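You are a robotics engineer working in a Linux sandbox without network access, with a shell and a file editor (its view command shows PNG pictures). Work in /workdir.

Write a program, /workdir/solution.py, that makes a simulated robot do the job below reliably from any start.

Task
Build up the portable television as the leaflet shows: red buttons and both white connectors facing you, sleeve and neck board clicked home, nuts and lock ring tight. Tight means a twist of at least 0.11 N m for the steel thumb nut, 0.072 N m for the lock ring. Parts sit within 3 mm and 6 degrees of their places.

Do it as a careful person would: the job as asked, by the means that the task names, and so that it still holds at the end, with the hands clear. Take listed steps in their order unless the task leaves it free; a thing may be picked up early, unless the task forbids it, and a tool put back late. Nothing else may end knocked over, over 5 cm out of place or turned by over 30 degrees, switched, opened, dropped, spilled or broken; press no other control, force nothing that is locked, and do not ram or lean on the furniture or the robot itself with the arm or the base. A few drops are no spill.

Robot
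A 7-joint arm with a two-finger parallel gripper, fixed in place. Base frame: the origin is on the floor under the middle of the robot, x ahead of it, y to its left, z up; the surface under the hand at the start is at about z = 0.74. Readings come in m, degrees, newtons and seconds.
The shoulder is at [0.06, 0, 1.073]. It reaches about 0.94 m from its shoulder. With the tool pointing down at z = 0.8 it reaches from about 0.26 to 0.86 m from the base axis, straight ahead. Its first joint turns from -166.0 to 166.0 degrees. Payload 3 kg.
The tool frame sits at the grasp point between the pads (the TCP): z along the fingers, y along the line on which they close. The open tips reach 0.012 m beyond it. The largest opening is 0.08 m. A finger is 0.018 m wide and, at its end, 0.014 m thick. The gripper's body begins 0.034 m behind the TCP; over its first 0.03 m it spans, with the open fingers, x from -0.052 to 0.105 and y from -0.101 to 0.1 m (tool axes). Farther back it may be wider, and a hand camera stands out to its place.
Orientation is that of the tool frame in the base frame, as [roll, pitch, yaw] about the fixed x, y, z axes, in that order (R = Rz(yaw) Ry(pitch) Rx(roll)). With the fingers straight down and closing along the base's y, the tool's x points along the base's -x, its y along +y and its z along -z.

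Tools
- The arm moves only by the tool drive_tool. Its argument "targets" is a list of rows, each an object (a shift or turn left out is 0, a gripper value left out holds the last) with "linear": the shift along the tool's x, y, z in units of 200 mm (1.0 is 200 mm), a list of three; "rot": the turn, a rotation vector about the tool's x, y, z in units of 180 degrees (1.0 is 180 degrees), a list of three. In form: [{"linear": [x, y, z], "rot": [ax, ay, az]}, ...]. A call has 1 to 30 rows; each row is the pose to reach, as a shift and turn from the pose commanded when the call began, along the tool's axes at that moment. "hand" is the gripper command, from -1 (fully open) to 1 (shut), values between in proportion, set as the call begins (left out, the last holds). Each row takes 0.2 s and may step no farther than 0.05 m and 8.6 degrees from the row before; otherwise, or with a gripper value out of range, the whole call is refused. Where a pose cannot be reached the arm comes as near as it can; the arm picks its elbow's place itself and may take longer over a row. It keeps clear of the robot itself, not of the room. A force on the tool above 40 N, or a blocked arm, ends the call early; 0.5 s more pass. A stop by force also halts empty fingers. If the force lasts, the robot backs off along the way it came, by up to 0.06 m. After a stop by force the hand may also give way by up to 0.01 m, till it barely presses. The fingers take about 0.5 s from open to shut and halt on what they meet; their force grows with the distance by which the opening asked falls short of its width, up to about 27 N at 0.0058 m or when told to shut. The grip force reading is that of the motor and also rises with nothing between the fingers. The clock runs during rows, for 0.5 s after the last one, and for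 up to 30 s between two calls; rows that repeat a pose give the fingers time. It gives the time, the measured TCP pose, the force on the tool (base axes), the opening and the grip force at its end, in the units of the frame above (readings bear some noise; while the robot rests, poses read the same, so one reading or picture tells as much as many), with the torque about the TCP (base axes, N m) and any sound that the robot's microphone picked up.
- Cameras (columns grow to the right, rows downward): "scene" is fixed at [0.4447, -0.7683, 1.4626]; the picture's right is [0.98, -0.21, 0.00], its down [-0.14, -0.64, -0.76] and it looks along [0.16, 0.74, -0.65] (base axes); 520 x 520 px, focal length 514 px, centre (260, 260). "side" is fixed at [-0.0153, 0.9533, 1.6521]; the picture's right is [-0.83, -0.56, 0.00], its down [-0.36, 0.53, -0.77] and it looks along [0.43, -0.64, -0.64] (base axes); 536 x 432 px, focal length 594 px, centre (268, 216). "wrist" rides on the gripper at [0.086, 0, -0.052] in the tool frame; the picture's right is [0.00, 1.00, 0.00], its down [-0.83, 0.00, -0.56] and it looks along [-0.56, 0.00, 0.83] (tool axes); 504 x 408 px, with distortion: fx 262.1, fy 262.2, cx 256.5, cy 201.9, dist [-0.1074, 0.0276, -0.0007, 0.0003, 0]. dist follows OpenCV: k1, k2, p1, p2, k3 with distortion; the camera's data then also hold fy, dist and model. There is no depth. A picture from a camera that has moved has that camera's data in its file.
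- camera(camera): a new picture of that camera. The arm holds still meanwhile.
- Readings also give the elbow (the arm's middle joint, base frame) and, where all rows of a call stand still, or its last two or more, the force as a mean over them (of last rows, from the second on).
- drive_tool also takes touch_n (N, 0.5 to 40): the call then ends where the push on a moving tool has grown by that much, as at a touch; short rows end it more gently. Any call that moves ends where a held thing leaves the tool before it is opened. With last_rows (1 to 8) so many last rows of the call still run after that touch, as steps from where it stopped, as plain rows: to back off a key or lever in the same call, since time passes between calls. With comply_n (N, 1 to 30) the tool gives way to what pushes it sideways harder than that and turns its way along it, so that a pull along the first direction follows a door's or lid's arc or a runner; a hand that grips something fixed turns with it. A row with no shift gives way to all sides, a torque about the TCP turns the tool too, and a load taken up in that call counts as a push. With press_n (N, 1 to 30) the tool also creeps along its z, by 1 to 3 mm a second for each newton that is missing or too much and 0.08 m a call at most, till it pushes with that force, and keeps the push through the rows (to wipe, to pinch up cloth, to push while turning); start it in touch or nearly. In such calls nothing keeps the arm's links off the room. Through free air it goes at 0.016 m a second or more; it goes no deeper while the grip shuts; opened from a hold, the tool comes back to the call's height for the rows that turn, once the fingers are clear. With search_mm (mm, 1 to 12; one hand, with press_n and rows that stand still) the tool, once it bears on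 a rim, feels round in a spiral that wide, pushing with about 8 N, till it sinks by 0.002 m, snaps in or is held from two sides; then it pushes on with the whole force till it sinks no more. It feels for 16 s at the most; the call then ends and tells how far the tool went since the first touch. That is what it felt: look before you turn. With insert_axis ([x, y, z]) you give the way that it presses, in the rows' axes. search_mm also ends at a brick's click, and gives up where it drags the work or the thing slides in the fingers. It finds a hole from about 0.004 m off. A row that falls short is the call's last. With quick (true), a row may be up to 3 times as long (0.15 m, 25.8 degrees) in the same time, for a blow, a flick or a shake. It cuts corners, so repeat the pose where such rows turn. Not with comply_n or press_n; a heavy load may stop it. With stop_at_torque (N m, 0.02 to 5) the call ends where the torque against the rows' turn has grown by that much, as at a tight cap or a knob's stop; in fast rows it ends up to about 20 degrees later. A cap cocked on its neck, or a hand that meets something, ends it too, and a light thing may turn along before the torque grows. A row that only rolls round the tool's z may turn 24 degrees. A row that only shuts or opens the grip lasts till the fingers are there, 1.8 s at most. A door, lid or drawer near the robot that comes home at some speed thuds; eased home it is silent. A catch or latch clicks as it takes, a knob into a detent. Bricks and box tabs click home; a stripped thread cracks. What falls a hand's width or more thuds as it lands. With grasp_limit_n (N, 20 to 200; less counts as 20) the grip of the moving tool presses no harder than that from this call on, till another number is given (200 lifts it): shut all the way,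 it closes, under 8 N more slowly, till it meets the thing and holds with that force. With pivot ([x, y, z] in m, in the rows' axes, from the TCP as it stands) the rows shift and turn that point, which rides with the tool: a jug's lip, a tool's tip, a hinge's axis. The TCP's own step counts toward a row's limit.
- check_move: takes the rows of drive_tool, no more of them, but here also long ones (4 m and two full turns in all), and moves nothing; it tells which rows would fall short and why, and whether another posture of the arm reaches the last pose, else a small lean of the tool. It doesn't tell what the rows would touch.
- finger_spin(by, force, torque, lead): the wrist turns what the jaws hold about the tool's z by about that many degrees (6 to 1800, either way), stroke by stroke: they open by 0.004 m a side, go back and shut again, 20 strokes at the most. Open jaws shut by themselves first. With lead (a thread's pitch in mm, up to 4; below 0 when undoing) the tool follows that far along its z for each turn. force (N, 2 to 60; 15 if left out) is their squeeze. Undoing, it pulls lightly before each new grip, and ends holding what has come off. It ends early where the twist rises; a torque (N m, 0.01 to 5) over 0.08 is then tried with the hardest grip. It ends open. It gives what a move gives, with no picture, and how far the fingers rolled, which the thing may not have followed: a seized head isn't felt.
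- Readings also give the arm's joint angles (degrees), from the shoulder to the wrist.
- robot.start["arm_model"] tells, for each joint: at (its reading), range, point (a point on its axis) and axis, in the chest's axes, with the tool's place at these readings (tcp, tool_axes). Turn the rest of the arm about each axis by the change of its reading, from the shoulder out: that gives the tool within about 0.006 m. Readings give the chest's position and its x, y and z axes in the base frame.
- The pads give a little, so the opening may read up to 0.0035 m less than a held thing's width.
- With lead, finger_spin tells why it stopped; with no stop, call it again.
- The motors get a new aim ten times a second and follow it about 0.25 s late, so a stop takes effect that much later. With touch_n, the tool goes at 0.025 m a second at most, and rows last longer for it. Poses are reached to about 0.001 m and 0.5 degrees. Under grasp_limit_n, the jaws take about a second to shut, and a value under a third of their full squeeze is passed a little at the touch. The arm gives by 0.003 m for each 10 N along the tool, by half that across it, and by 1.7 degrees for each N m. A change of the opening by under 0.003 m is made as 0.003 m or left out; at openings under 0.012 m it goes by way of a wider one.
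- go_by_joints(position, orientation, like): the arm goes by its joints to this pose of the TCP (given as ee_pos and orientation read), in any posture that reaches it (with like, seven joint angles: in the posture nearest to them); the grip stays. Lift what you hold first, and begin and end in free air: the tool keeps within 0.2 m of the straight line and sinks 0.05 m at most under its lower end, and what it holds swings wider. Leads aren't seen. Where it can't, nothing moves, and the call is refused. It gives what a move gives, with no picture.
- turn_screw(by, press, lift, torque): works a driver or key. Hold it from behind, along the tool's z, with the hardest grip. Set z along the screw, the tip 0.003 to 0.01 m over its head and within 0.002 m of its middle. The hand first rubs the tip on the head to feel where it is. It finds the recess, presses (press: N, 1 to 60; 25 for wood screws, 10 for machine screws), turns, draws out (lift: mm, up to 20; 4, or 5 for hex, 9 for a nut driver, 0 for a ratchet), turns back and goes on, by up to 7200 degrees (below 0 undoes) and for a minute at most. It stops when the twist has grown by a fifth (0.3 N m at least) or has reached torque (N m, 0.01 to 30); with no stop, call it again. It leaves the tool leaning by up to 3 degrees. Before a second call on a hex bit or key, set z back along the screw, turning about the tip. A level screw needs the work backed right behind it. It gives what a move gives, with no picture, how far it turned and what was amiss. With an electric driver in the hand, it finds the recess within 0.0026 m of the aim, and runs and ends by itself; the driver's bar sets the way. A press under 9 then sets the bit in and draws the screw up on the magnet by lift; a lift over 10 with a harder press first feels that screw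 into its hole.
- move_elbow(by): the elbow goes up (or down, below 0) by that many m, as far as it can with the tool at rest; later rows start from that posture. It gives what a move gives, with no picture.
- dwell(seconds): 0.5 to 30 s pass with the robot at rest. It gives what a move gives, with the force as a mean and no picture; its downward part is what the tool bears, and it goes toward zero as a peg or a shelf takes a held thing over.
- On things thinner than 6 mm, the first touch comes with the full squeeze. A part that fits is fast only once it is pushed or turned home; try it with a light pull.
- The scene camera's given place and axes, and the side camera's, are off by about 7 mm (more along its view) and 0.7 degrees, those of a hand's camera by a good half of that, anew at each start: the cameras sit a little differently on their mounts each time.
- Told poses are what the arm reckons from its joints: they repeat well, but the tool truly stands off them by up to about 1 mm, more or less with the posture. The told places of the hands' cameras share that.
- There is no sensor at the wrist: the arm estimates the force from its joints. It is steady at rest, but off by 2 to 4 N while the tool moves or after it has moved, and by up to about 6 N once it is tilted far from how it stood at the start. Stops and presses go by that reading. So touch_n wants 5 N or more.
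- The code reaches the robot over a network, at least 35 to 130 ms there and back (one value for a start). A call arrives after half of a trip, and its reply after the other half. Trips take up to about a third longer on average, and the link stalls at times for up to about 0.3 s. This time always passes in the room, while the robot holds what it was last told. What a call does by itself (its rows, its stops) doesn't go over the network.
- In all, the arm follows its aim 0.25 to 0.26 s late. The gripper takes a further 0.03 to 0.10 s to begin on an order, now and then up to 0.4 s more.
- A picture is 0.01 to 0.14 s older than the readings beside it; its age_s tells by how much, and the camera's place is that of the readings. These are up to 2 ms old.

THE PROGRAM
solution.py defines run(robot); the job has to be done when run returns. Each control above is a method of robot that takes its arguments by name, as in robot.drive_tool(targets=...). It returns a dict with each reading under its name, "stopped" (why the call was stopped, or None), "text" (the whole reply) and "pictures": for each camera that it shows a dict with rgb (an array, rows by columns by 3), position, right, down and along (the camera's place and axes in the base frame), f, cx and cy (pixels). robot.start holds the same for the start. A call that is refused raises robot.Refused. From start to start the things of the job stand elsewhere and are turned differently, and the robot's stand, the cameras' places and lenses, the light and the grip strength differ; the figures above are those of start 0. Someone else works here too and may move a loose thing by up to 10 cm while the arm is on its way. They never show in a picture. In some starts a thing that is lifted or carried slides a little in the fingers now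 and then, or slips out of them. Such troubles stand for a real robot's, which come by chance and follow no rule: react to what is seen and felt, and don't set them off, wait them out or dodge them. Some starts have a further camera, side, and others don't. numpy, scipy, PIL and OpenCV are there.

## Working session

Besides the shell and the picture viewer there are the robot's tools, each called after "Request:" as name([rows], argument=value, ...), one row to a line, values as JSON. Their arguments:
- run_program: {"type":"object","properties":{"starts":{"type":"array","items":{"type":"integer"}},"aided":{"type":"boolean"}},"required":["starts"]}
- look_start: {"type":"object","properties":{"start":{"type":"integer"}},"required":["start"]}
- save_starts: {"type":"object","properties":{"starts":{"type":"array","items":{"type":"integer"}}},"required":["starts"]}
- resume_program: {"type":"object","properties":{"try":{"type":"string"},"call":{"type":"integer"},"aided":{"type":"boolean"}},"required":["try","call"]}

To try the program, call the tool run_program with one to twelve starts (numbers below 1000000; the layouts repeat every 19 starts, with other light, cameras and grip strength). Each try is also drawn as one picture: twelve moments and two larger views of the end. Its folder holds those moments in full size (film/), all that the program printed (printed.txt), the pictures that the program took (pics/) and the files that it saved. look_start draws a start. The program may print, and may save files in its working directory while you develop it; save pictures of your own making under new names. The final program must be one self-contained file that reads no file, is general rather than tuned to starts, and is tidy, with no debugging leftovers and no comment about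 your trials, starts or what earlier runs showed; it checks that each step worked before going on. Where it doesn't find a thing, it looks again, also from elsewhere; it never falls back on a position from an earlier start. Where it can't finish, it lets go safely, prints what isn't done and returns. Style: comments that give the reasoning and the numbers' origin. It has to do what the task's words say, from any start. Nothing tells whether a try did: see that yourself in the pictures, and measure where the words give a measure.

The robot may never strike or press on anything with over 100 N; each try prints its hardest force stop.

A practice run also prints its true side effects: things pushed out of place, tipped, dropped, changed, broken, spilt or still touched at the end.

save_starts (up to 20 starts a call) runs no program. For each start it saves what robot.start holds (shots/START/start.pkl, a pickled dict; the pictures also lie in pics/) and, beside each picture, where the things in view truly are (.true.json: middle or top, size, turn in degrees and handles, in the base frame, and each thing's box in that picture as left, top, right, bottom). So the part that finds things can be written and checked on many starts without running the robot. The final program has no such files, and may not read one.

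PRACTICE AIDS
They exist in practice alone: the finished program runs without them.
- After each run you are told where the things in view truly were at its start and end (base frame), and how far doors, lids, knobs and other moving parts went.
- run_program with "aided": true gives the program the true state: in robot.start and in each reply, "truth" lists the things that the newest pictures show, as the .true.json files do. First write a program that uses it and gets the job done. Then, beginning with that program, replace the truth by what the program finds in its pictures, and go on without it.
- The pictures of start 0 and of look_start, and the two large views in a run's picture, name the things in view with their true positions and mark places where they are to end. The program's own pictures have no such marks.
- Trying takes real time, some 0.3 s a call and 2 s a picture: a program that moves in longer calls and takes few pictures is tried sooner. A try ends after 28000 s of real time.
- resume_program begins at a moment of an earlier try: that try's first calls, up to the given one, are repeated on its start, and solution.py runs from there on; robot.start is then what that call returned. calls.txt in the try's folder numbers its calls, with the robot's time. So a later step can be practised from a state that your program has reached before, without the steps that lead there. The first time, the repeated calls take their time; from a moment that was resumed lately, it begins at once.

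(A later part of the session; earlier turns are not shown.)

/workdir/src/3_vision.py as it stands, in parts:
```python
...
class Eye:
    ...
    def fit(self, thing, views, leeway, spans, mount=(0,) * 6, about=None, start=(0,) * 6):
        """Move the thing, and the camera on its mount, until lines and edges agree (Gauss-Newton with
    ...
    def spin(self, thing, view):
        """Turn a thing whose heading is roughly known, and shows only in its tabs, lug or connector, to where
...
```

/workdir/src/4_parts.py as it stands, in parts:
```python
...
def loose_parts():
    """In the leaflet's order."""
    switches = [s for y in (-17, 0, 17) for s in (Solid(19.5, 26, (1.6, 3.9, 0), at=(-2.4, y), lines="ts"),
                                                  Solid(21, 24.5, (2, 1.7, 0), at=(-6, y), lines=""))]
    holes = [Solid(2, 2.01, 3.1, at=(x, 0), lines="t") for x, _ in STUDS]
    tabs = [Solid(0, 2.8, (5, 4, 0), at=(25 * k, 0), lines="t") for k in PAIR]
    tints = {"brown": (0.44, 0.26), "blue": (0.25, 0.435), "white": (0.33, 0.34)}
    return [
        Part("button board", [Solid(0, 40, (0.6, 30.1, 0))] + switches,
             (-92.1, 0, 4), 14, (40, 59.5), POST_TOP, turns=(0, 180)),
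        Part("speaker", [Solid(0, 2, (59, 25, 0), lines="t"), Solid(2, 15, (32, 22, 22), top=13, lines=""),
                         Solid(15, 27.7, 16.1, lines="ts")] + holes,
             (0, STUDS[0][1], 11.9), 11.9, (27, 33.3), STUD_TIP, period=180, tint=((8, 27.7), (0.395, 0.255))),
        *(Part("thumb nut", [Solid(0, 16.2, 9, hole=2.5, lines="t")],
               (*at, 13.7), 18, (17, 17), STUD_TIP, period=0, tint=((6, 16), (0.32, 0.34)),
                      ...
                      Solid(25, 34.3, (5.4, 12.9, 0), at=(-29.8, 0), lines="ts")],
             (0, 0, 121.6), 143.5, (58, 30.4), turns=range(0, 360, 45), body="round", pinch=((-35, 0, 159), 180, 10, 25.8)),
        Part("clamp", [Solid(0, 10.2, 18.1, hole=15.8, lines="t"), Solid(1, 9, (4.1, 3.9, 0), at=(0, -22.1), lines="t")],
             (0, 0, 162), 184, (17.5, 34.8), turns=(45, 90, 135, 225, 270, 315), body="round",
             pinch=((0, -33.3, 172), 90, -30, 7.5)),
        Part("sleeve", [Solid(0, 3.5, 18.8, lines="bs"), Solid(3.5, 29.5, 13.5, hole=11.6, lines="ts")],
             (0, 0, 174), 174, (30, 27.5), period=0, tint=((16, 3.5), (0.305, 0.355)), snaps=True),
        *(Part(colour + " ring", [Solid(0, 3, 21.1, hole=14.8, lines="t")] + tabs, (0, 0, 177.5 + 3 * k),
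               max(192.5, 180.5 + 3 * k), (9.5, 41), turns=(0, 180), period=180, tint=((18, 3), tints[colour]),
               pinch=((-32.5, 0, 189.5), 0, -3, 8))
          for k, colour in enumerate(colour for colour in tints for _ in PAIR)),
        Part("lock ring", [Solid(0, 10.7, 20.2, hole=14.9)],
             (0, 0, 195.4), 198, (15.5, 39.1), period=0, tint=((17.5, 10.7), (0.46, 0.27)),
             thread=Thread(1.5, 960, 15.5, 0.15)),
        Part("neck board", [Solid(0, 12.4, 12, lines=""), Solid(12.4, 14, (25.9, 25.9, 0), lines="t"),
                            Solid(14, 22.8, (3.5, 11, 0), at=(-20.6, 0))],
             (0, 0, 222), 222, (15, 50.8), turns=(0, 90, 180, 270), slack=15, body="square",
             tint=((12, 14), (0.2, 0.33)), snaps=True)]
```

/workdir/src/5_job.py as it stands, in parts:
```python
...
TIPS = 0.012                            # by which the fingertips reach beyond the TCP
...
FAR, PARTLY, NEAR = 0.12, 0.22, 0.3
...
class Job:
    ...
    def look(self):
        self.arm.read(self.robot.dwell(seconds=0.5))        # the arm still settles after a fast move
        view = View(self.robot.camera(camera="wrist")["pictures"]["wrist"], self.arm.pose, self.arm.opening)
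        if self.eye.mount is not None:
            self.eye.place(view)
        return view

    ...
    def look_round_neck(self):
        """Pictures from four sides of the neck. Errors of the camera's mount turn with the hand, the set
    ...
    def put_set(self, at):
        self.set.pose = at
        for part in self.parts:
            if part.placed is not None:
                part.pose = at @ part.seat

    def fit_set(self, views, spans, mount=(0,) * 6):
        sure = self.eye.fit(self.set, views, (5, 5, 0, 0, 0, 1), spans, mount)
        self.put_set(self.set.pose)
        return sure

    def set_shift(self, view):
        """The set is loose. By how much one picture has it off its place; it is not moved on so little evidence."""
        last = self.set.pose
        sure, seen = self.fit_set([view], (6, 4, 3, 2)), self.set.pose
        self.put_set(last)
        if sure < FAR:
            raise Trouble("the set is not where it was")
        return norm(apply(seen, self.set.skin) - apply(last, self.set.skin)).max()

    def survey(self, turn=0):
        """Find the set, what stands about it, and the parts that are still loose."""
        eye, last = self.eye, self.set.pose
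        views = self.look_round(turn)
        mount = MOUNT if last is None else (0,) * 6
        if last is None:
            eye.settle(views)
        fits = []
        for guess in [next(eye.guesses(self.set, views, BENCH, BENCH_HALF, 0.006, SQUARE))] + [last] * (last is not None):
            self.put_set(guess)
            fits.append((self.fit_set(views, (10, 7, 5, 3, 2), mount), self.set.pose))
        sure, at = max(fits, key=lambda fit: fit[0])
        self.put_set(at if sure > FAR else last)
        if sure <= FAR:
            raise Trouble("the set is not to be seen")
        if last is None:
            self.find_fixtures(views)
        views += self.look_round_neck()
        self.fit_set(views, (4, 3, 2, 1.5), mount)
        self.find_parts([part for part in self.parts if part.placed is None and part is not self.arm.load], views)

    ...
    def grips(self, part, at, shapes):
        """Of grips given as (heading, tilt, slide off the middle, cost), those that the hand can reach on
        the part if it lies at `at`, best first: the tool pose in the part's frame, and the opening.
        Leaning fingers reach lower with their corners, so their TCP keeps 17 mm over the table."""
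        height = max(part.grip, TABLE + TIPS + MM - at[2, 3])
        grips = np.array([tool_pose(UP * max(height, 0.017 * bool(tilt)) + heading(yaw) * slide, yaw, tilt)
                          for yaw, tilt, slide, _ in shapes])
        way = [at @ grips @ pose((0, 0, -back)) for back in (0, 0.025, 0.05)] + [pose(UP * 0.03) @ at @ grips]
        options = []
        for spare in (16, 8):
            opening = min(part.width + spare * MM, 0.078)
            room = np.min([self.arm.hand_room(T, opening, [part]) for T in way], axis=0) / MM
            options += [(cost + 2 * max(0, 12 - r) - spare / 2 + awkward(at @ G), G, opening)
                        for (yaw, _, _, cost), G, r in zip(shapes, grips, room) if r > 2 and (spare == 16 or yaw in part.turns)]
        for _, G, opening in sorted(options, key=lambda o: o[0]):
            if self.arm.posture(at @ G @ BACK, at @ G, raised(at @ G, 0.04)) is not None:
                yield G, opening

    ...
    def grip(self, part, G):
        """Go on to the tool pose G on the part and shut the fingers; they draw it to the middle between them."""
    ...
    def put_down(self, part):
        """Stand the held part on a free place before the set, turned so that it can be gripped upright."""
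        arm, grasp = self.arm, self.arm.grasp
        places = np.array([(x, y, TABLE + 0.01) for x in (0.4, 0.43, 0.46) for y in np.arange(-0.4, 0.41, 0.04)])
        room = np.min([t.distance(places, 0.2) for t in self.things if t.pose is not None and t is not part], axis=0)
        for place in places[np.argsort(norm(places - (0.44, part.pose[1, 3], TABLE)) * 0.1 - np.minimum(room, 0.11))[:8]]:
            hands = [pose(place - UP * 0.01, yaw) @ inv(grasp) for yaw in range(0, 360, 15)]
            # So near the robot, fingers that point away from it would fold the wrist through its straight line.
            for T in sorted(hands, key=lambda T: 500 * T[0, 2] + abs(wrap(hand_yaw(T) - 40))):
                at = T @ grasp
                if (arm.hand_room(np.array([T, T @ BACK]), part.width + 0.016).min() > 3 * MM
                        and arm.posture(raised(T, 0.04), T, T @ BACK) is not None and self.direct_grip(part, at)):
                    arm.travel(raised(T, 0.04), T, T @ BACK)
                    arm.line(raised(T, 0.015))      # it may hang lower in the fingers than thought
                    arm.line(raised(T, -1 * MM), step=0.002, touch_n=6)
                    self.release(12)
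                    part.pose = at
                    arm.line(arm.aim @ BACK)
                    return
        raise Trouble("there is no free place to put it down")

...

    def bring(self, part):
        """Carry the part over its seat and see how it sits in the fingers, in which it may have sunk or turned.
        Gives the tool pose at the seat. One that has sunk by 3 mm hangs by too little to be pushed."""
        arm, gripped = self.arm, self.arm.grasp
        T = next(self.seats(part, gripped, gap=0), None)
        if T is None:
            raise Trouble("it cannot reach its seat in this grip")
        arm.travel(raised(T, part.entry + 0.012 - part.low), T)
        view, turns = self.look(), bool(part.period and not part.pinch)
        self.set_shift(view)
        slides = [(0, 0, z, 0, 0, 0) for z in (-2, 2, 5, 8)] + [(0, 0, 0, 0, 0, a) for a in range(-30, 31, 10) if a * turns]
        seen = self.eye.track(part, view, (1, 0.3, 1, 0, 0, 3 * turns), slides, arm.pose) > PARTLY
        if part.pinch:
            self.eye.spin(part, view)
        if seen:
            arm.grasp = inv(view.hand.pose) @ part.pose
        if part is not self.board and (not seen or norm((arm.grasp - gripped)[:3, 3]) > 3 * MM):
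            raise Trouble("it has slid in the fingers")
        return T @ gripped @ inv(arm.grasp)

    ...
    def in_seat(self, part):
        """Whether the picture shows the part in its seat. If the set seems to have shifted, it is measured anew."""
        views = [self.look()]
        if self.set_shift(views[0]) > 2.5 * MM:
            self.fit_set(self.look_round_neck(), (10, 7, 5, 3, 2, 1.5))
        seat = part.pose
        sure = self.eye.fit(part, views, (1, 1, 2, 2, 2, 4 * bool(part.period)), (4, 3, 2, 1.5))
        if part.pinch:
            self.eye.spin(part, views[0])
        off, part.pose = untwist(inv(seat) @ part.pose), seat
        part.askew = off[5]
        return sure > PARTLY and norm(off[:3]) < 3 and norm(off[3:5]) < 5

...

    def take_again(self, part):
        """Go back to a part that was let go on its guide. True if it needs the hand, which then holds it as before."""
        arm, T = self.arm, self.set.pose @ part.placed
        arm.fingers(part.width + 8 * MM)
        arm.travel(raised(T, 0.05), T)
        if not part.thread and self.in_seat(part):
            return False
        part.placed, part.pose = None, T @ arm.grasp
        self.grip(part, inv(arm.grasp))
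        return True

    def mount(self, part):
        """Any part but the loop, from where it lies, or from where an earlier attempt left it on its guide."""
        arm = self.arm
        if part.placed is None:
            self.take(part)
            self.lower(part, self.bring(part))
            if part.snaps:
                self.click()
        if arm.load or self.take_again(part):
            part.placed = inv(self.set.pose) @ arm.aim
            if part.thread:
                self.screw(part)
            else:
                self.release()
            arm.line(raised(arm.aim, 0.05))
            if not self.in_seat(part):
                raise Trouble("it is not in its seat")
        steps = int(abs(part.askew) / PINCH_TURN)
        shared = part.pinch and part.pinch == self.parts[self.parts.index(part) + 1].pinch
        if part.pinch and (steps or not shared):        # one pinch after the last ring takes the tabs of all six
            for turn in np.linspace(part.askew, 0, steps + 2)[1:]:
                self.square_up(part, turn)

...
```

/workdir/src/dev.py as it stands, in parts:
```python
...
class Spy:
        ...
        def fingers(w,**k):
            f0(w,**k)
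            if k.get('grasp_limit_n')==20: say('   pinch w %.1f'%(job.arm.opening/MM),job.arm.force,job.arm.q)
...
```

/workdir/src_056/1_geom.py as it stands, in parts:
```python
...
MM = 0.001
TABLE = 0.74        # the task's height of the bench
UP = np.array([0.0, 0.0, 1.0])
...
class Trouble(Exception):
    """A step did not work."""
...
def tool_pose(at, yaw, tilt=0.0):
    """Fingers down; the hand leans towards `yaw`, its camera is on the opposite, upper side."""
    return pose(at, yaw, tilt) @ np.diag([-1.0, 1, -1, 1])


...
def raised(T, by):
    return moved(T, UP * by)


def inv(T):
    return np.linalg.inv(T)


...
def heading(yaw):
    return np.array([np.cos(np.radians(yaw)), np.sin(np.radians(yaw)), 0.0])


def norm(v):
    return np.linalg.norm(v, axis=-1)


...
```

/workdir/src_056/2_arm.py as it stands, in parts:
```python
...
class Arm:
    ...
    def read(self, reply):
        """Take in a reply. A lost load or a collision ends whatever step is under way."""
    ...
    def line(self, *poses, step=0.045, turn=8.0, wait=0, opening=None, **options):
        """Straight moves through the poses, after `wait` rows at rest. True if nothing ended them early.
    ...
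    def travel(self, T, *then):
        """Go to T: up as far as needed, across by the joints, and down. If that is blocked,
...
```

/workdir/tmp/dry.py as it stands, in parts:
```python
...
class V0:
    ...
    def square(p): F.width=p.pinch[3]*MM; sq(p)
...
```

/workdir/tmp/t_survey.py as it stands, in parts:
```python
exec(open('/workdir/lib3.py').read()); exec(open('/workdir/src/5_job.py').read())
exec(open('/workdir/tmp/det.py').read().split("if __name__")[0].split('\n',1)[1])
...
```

```bash
cd /workdir && cat > tmp/a8.py <<'E'
import glob,re,numpy as np,collections
S={'button board':(-92,0),'speaker':(0,-145),'thumb nut':None}
D=collections.defaultdict(list)
for d in sorted(glob.glob('/workdir/runs/05[136]_*')):
    cur=None; nut=0; n=0
    for l in open(d+'/log.txt'):
        m=re.search(r'> mount (.*)',l)
        if m: cur=m[1].strip(); n=0
        if 'fit thumb nut' in l: nut+=1
        if 'fit television 1 ' in l:
            x=[float(v) for v in re.findall(r'-?\d+\.?\d*',l.split('[')[-1])]
            p=np.array({'button board':(-92,0),'speaker':(0,-145),'thumb nut':((-50,50)[min(nut,1)],-145)}.get(cur,(0,0)))
            a=np.radians(x[5]); s=np.hypot(x[0]-a*p[1],x[1]+a*p[0])
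            D[(cur if p.any() else 'neck',min(n,1))].append((round(s,1),d[-6:],cur[:5])); n+=1
for k,v in D.items(): print(k,len(v),'median',np.median([a[0] for a in v]),[(float(a),b,c) for a,b,c in sorted(v)[::-1][:6]])
E
python3 tmp/a8.py
```

```text
('button board', 0) 36 median 0.3 [(0.7, '399991', 'butto'), (0.6, '299995', 'butto'), (0.6, '200013', 'butto'), (0.5, '400004', 'butto'), (0.5, '399994', 'butto'), (0.5, '200028', 'butto')]
('button board', 1) 36 median 0.3 [(0.5, '399999', 'butto'), (0.5, '200028', 'butto'), (0.5, '200012', 'butto'), (0.4, '300000', 'butto'), (0.4, '299994', 'butto'), (0.4, '299993', 'butto')]
('speaker', 0) 36 median 1.0 [(1.6, '299992', 'speak'), (1.5, '299997', 'speak'), (1.5, '200028', 'speak'), (1.4, '200002', 'speak'), (1.3, '399996', 'speak'), (1.3, '300001', 'speak')]
('speaker', 1) 36 median 0.6 [(1.5, '200028', 'speak'), (1.4, '299996', 'speak'), (1.4, '299994', 'speak'), (1.4, '299993', 'speak'), (1.4, '200006', 'speak'), (1.2, '299992', 'speak')]
('thumb nut', 0) 72 median 0.7 [(3.3, '299992', 'thumb'), (1.6, '299993', 'thumb'), (1.5, '399999', 'thumb'), (1.4, '300005', 'thumb'), (1.3, '200026', 'thumb'), (1.3, '200005', 'thumb')]
('thumb nut', 1) 72 median 0.5 [(1.4, '399999', 'thumb'), (1.4, '299997', 'thumb'), (1.2, '399994', 'thumb'), (1.2, '399994', 'thumb'), (1.2, '299992', 'thumb'), (1.1, '300004', 'thumb')]
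('neck', 0) 386 median 0.2 [(2.4, '399999', 'lock '), (0.7, '399999', 'neck '), (0.7, '200028', 'neck '), (0.6, '400004', 'blue '), (0.6, '400004', 'blue '), (0.6, '299996', 'neck ')]
('neck', 1) 386 median 0.2 [(1.3, '200028', 'neck '), (1.0, '200028', 'sleev'), (1.0, '200028', 'clamp'), (0.9, '200028', 'yoke'), (0.7, '400004', 'neck '), (0.7, '300000', 'neck ')]
```

```bash
cd /workdir && python3 - <<'E'
p='src/5_job.py'; s=open(p).read()
old=s[s.index('    def set_shift(self, view):'):s.index('    def survey(self, turn=0):')]
new='''    def set_moved(self, part, view):
        """The set is loose. If the picture has the part's seat farther off than the 2 mm that one picture
        is good to, the set is measured anew from four sides."""
        last = self.set.pose
        sure, seen = self.fit_set([view], (6, 4, 3, 2)), self.set.pose
        self.put_set(last)
        if sure < FAR:
            raise Trouble("the set is not where it was")
        if norm(((seen - last) @ part.seat)[:3, 3]) < 2 * MM:
            return False
        self.fit_set(self.look_round_neck(), (10, 7, 5, 3, 2, 1.5))
        return True

'''
s=s.replace(old,new)
s=s.replace('''    def bring(self, part):''','''    def bring(self, part, measured=False):''')
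s=s.replace('''        self.set_shift(view)
''','''        if not measured and self.set_moved(part, view):
            return self.bring(part, True)
''')
s=s.replace('''        """Whether the picture shows the part in its seat. If the set seems to have shifted, it is measured anew."""
        views = [self.look()]
        if self.set_shift(views[0]) > 2.5 * MM:
            self.fit_set(self.look_round_neck(), (10, 7, 5, 3, 2, 1.5))
        seat = part.pose
        sure = self.eye.fit(part, views, (1, 1, 2, 2, 2, 4 * bool(part.period)), (4, 3, 2, 1.5))
        if part.pinch:
            self.eye.spin(part, views[0])
''','''        """Whether a picture shows the part in its seat."""
        view = self.look()
        self.set_moved(part, view)
        seat = part.pose
        sure = self.eye.fit(part, [view], (1, 1, 2, 2, 2, 4 * bool(part.period)), (4, 3, 2, 1.5))
        if part.pinch:
            self.eye.spin(part, view)
''')
s=s.replace('''        height = max(part.grip, TABLE + TIPS + MM - at[2, 3])
        grips = np.array([tool_pose(UP * max(height, 0.017 * bool(tilt)) + heading(yaw) * slide, yaw, tilt)
                          for yaw, tilt, slide, _ in shapes])
''','''        grips = np.array([tool_pose(UP * max(part.grip, TABLE + (0.017 if tilt else TIPS + MM) - at[2, 3])
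                                    + heading(yaw) * slide, yaw, tilt) for yaw, tilt, slide, _ in shapes])
''')
s=s.replace('''                    arm.line(raised(T, -1 * MM), step=0.002, touch_n=6)
''','''                    if not arm.line(raised(T, -1 * MM), step=0.001, touch_n=6):
                        arm.line(raised(arm.aim, MM))       # with a thin part, the fingertips touch first
''')
open(p,'w').write(s)
p='src/4_parts.py'; s=open(p).read()
s=s.replace('''               max(192.5, 180.5 + 3 * k), (9.5, 41), turns=(0, 180), period=180, tint=((18, 3), tints[colour]),
               pinch=((-32.5, 0, 189.5), 0, -3, 8))
''','''               max(192.5, 180.5 + 3 * k), (9.5, 41), turns=flats, period=180, tint=((18, 3), tints[colour]),
               pinch=((-32.5, 0, 189.5), 0, -3, 8))
''')
s=s.replace('''    tints = {''','''    flats = [22.5 * k for k in range(16) if k % 8 not in (3, 4, 5)]     # of a ring's 16, those clear of its tabs
    tints = {''')
open(p,'w').write(s)
E
grep -n "set_shift" src/*.py; cat tmp/dry.py | head -60
```

```text
exec(open('/workdir/tmp/ov.py').read().split("if __name__=='__main__':\n    ims")[0])
class Fake:
    class Refused(Exception): pass
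    def __init__(s):
        s.q=np.array([[22.1, -36.2, 0.4, 148.4, 0.3, 67.8, 22.2]]); s.T=forward(s.q)[0][0]; s.w=0.08; s.t=0; s.start=s.reply(); s.width=0; s.said=0
    def reply(s,x=''): return {'orientation':Rotation.from_matrix(s.T[:3,:3]).as_euler('xyz',degrees=True),'ee_pos':s.T[:3,3].copy(),'joint angles':s.q[0],'opening':s.w,'wrist_force':[0,0,0],'torque':[0,0,0],'text':'snap rose to the torque','time':s.t}
    def drive_tool(s,targets,hand=None,**k):
        T0=s.T
        for r in targets:
            last=s.T; s.T=T0@twist(np.r_[np.array(r['linear'])*200,np.array(r['rot'])*180]); s.q,ok=follow(s.q,s.T); s.t+=max(0.2,norm((s.T-last)[:3,3])/0.025*('touch_n' in k))
            if not ok[0] and s.said!=s.width: s.said=s.width; print('!! not reached',s.width,s.T[:3,3],s.q)
        if hand is not None: s.w=max(s.width,(1-hand)*0.04)
        s.t+=0.6; return s.reply()
    def go_by_joints(s,position,orientation,like):
        s.t+=0.6+np.abs(s.q-like).max()/37; s.q=np.array([like]); s.T=forward(s.q)[0][0]; return s.reply()
    def finger_spin(s,**k): s.t+=10; return s.reply()
    def dwell(s,seconds): s.t+=seconds; return s.reply()
class V0:
    def __init__(s,T): s.hand=Thing('h',hand_shape(0.01),T)
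for n in map(int,sys.argv[1:]):
    j0,N,L,V=restored(n); del V,L; F=Fake(); j=Job(F)
    for t,u in zip(j.things,j0.things): t.pose=u.pose
    j.arm.edge=j0.arm.edge; j.look=lambda: (F.dwell(0.7),V0(j.arm.pose))[1]; j.see=lambda p: 0*len([j.look()]); j.eye.fit=j.eye.track=lambda *a,**k: 0.5; j.arm.pose=j.arm.aim
    log=[]; pd=j.put_down
    def put_down(p): log.append('%s(t%d y%d r%.0f)'%(p.name[:6],tilt_of(j.arm.aim@tool_pose((0,0,0),0)),hand_yaw(inv(j.arm.grasp))%90,j.arm.hand_room(raised(j.arm.aim,-0.04)[None],p.width+0.008,[p])[0]/MM)); pd(p)
    sq=j.square_up
    def square(p): F.width=p.pinch[3]*MM; sq(p)
    j.square_up=square
    st,pr=j.start_thread,j.press_rod; j.start_thread=lambda p:(st(p),True)[1]; j.press_rod=lambda *a:0*pr(*a)
    j.put_down=put_down; t0=time.time()
    for p in j.parts:
        F.width=p.width
        try: (j.mount_loop if p is j.loop else j.mount)(p)
        except Exception as e:
            log.append('\n   FAIL %s %r at %s\n'%(p.name,e,p.pose[:2,3])); j.arm.load=None; p.pose=j.set.pose@p.seat; p.placed=np.eye(4)
            if not isinstance(e,Trouble): import traceback; traceback.print_exc()
    print(n,n%19,'sim %.0f cpu %.0f'%(F.t,time.time()-t0),*log)
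```

```bash
cd /workdir && python3 - <<'E'
p='src/5_job.py'; s=open(p).read()
old=s[s.index('    def take_again(self, part):'):s.index('    def mount(self, part):')]
new='''    def take_again(self, part):
        """Go back to a part that was let go on its guide. True if it needs the hand, which then holds it as before."""
        arm = self.arm

        def go_there():
            T = self.set.pose @ part.placed
            arm.travel(raised(T, 0.05), T)
            return T

        arm.fingers(part.width + 8 * MM)
        if not part.thread:
            go_there()
            if self.in_seat(part):
                return False
        part.pose, part.placed = go_there() @ arm.grasp, None
        self.grip(part, inv(arm.grasp))
        return True

'''
s=s.replace(old,new)
open(p,'w').write(s)
p='tmp/dry.py'; s=open(p).read()
s=s.replace("def square(p): F.width=p.pinch[3]*MM; sq(p)","def square(p,t): F.width=p.pinch[3]*MM; sq(p,t)").replace("j.eye.fit=j.eye.track=","j.eye.spin=j.eye.fit=j.eye.track=")
open(p,'w').write(s)
E
python3 build.py "x=1" && ls tmp/surv*.pkl | head -20 | tr '\n' ' ' && python3 tmp/dry.py 190 193 197 2>&1 | tail -20
```

```text
tmp/surv190.pkl tmp/surv191.pkl tmp/surv193.pkl tmp/surv195.pkl tmp/surv197.pkl tmp/surv198.pkl tmp/surv201.pkl tmp/surv202.pkl tmp/surv203.pkl tmp/surv205.pkl tmp/surv206.pkl tmp/surv208.pkl 190 0 sim 797 cpu 25 thumb (t10 y25 r13) yoke(t10 y89 r50) neck b(t20 y89 r25)
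193 3 sim 779 cpu 20 yoke(t20 y44 r8) neck b(t19 y89 r25)
197 7 sim 768 cpu 18 yoke(t10 y44 r50) neck b(t20 y0 r25)
```

```bash
cd /workdir && rm -rf src_058 && cp -r src src_058
```

```text
(no output)
```

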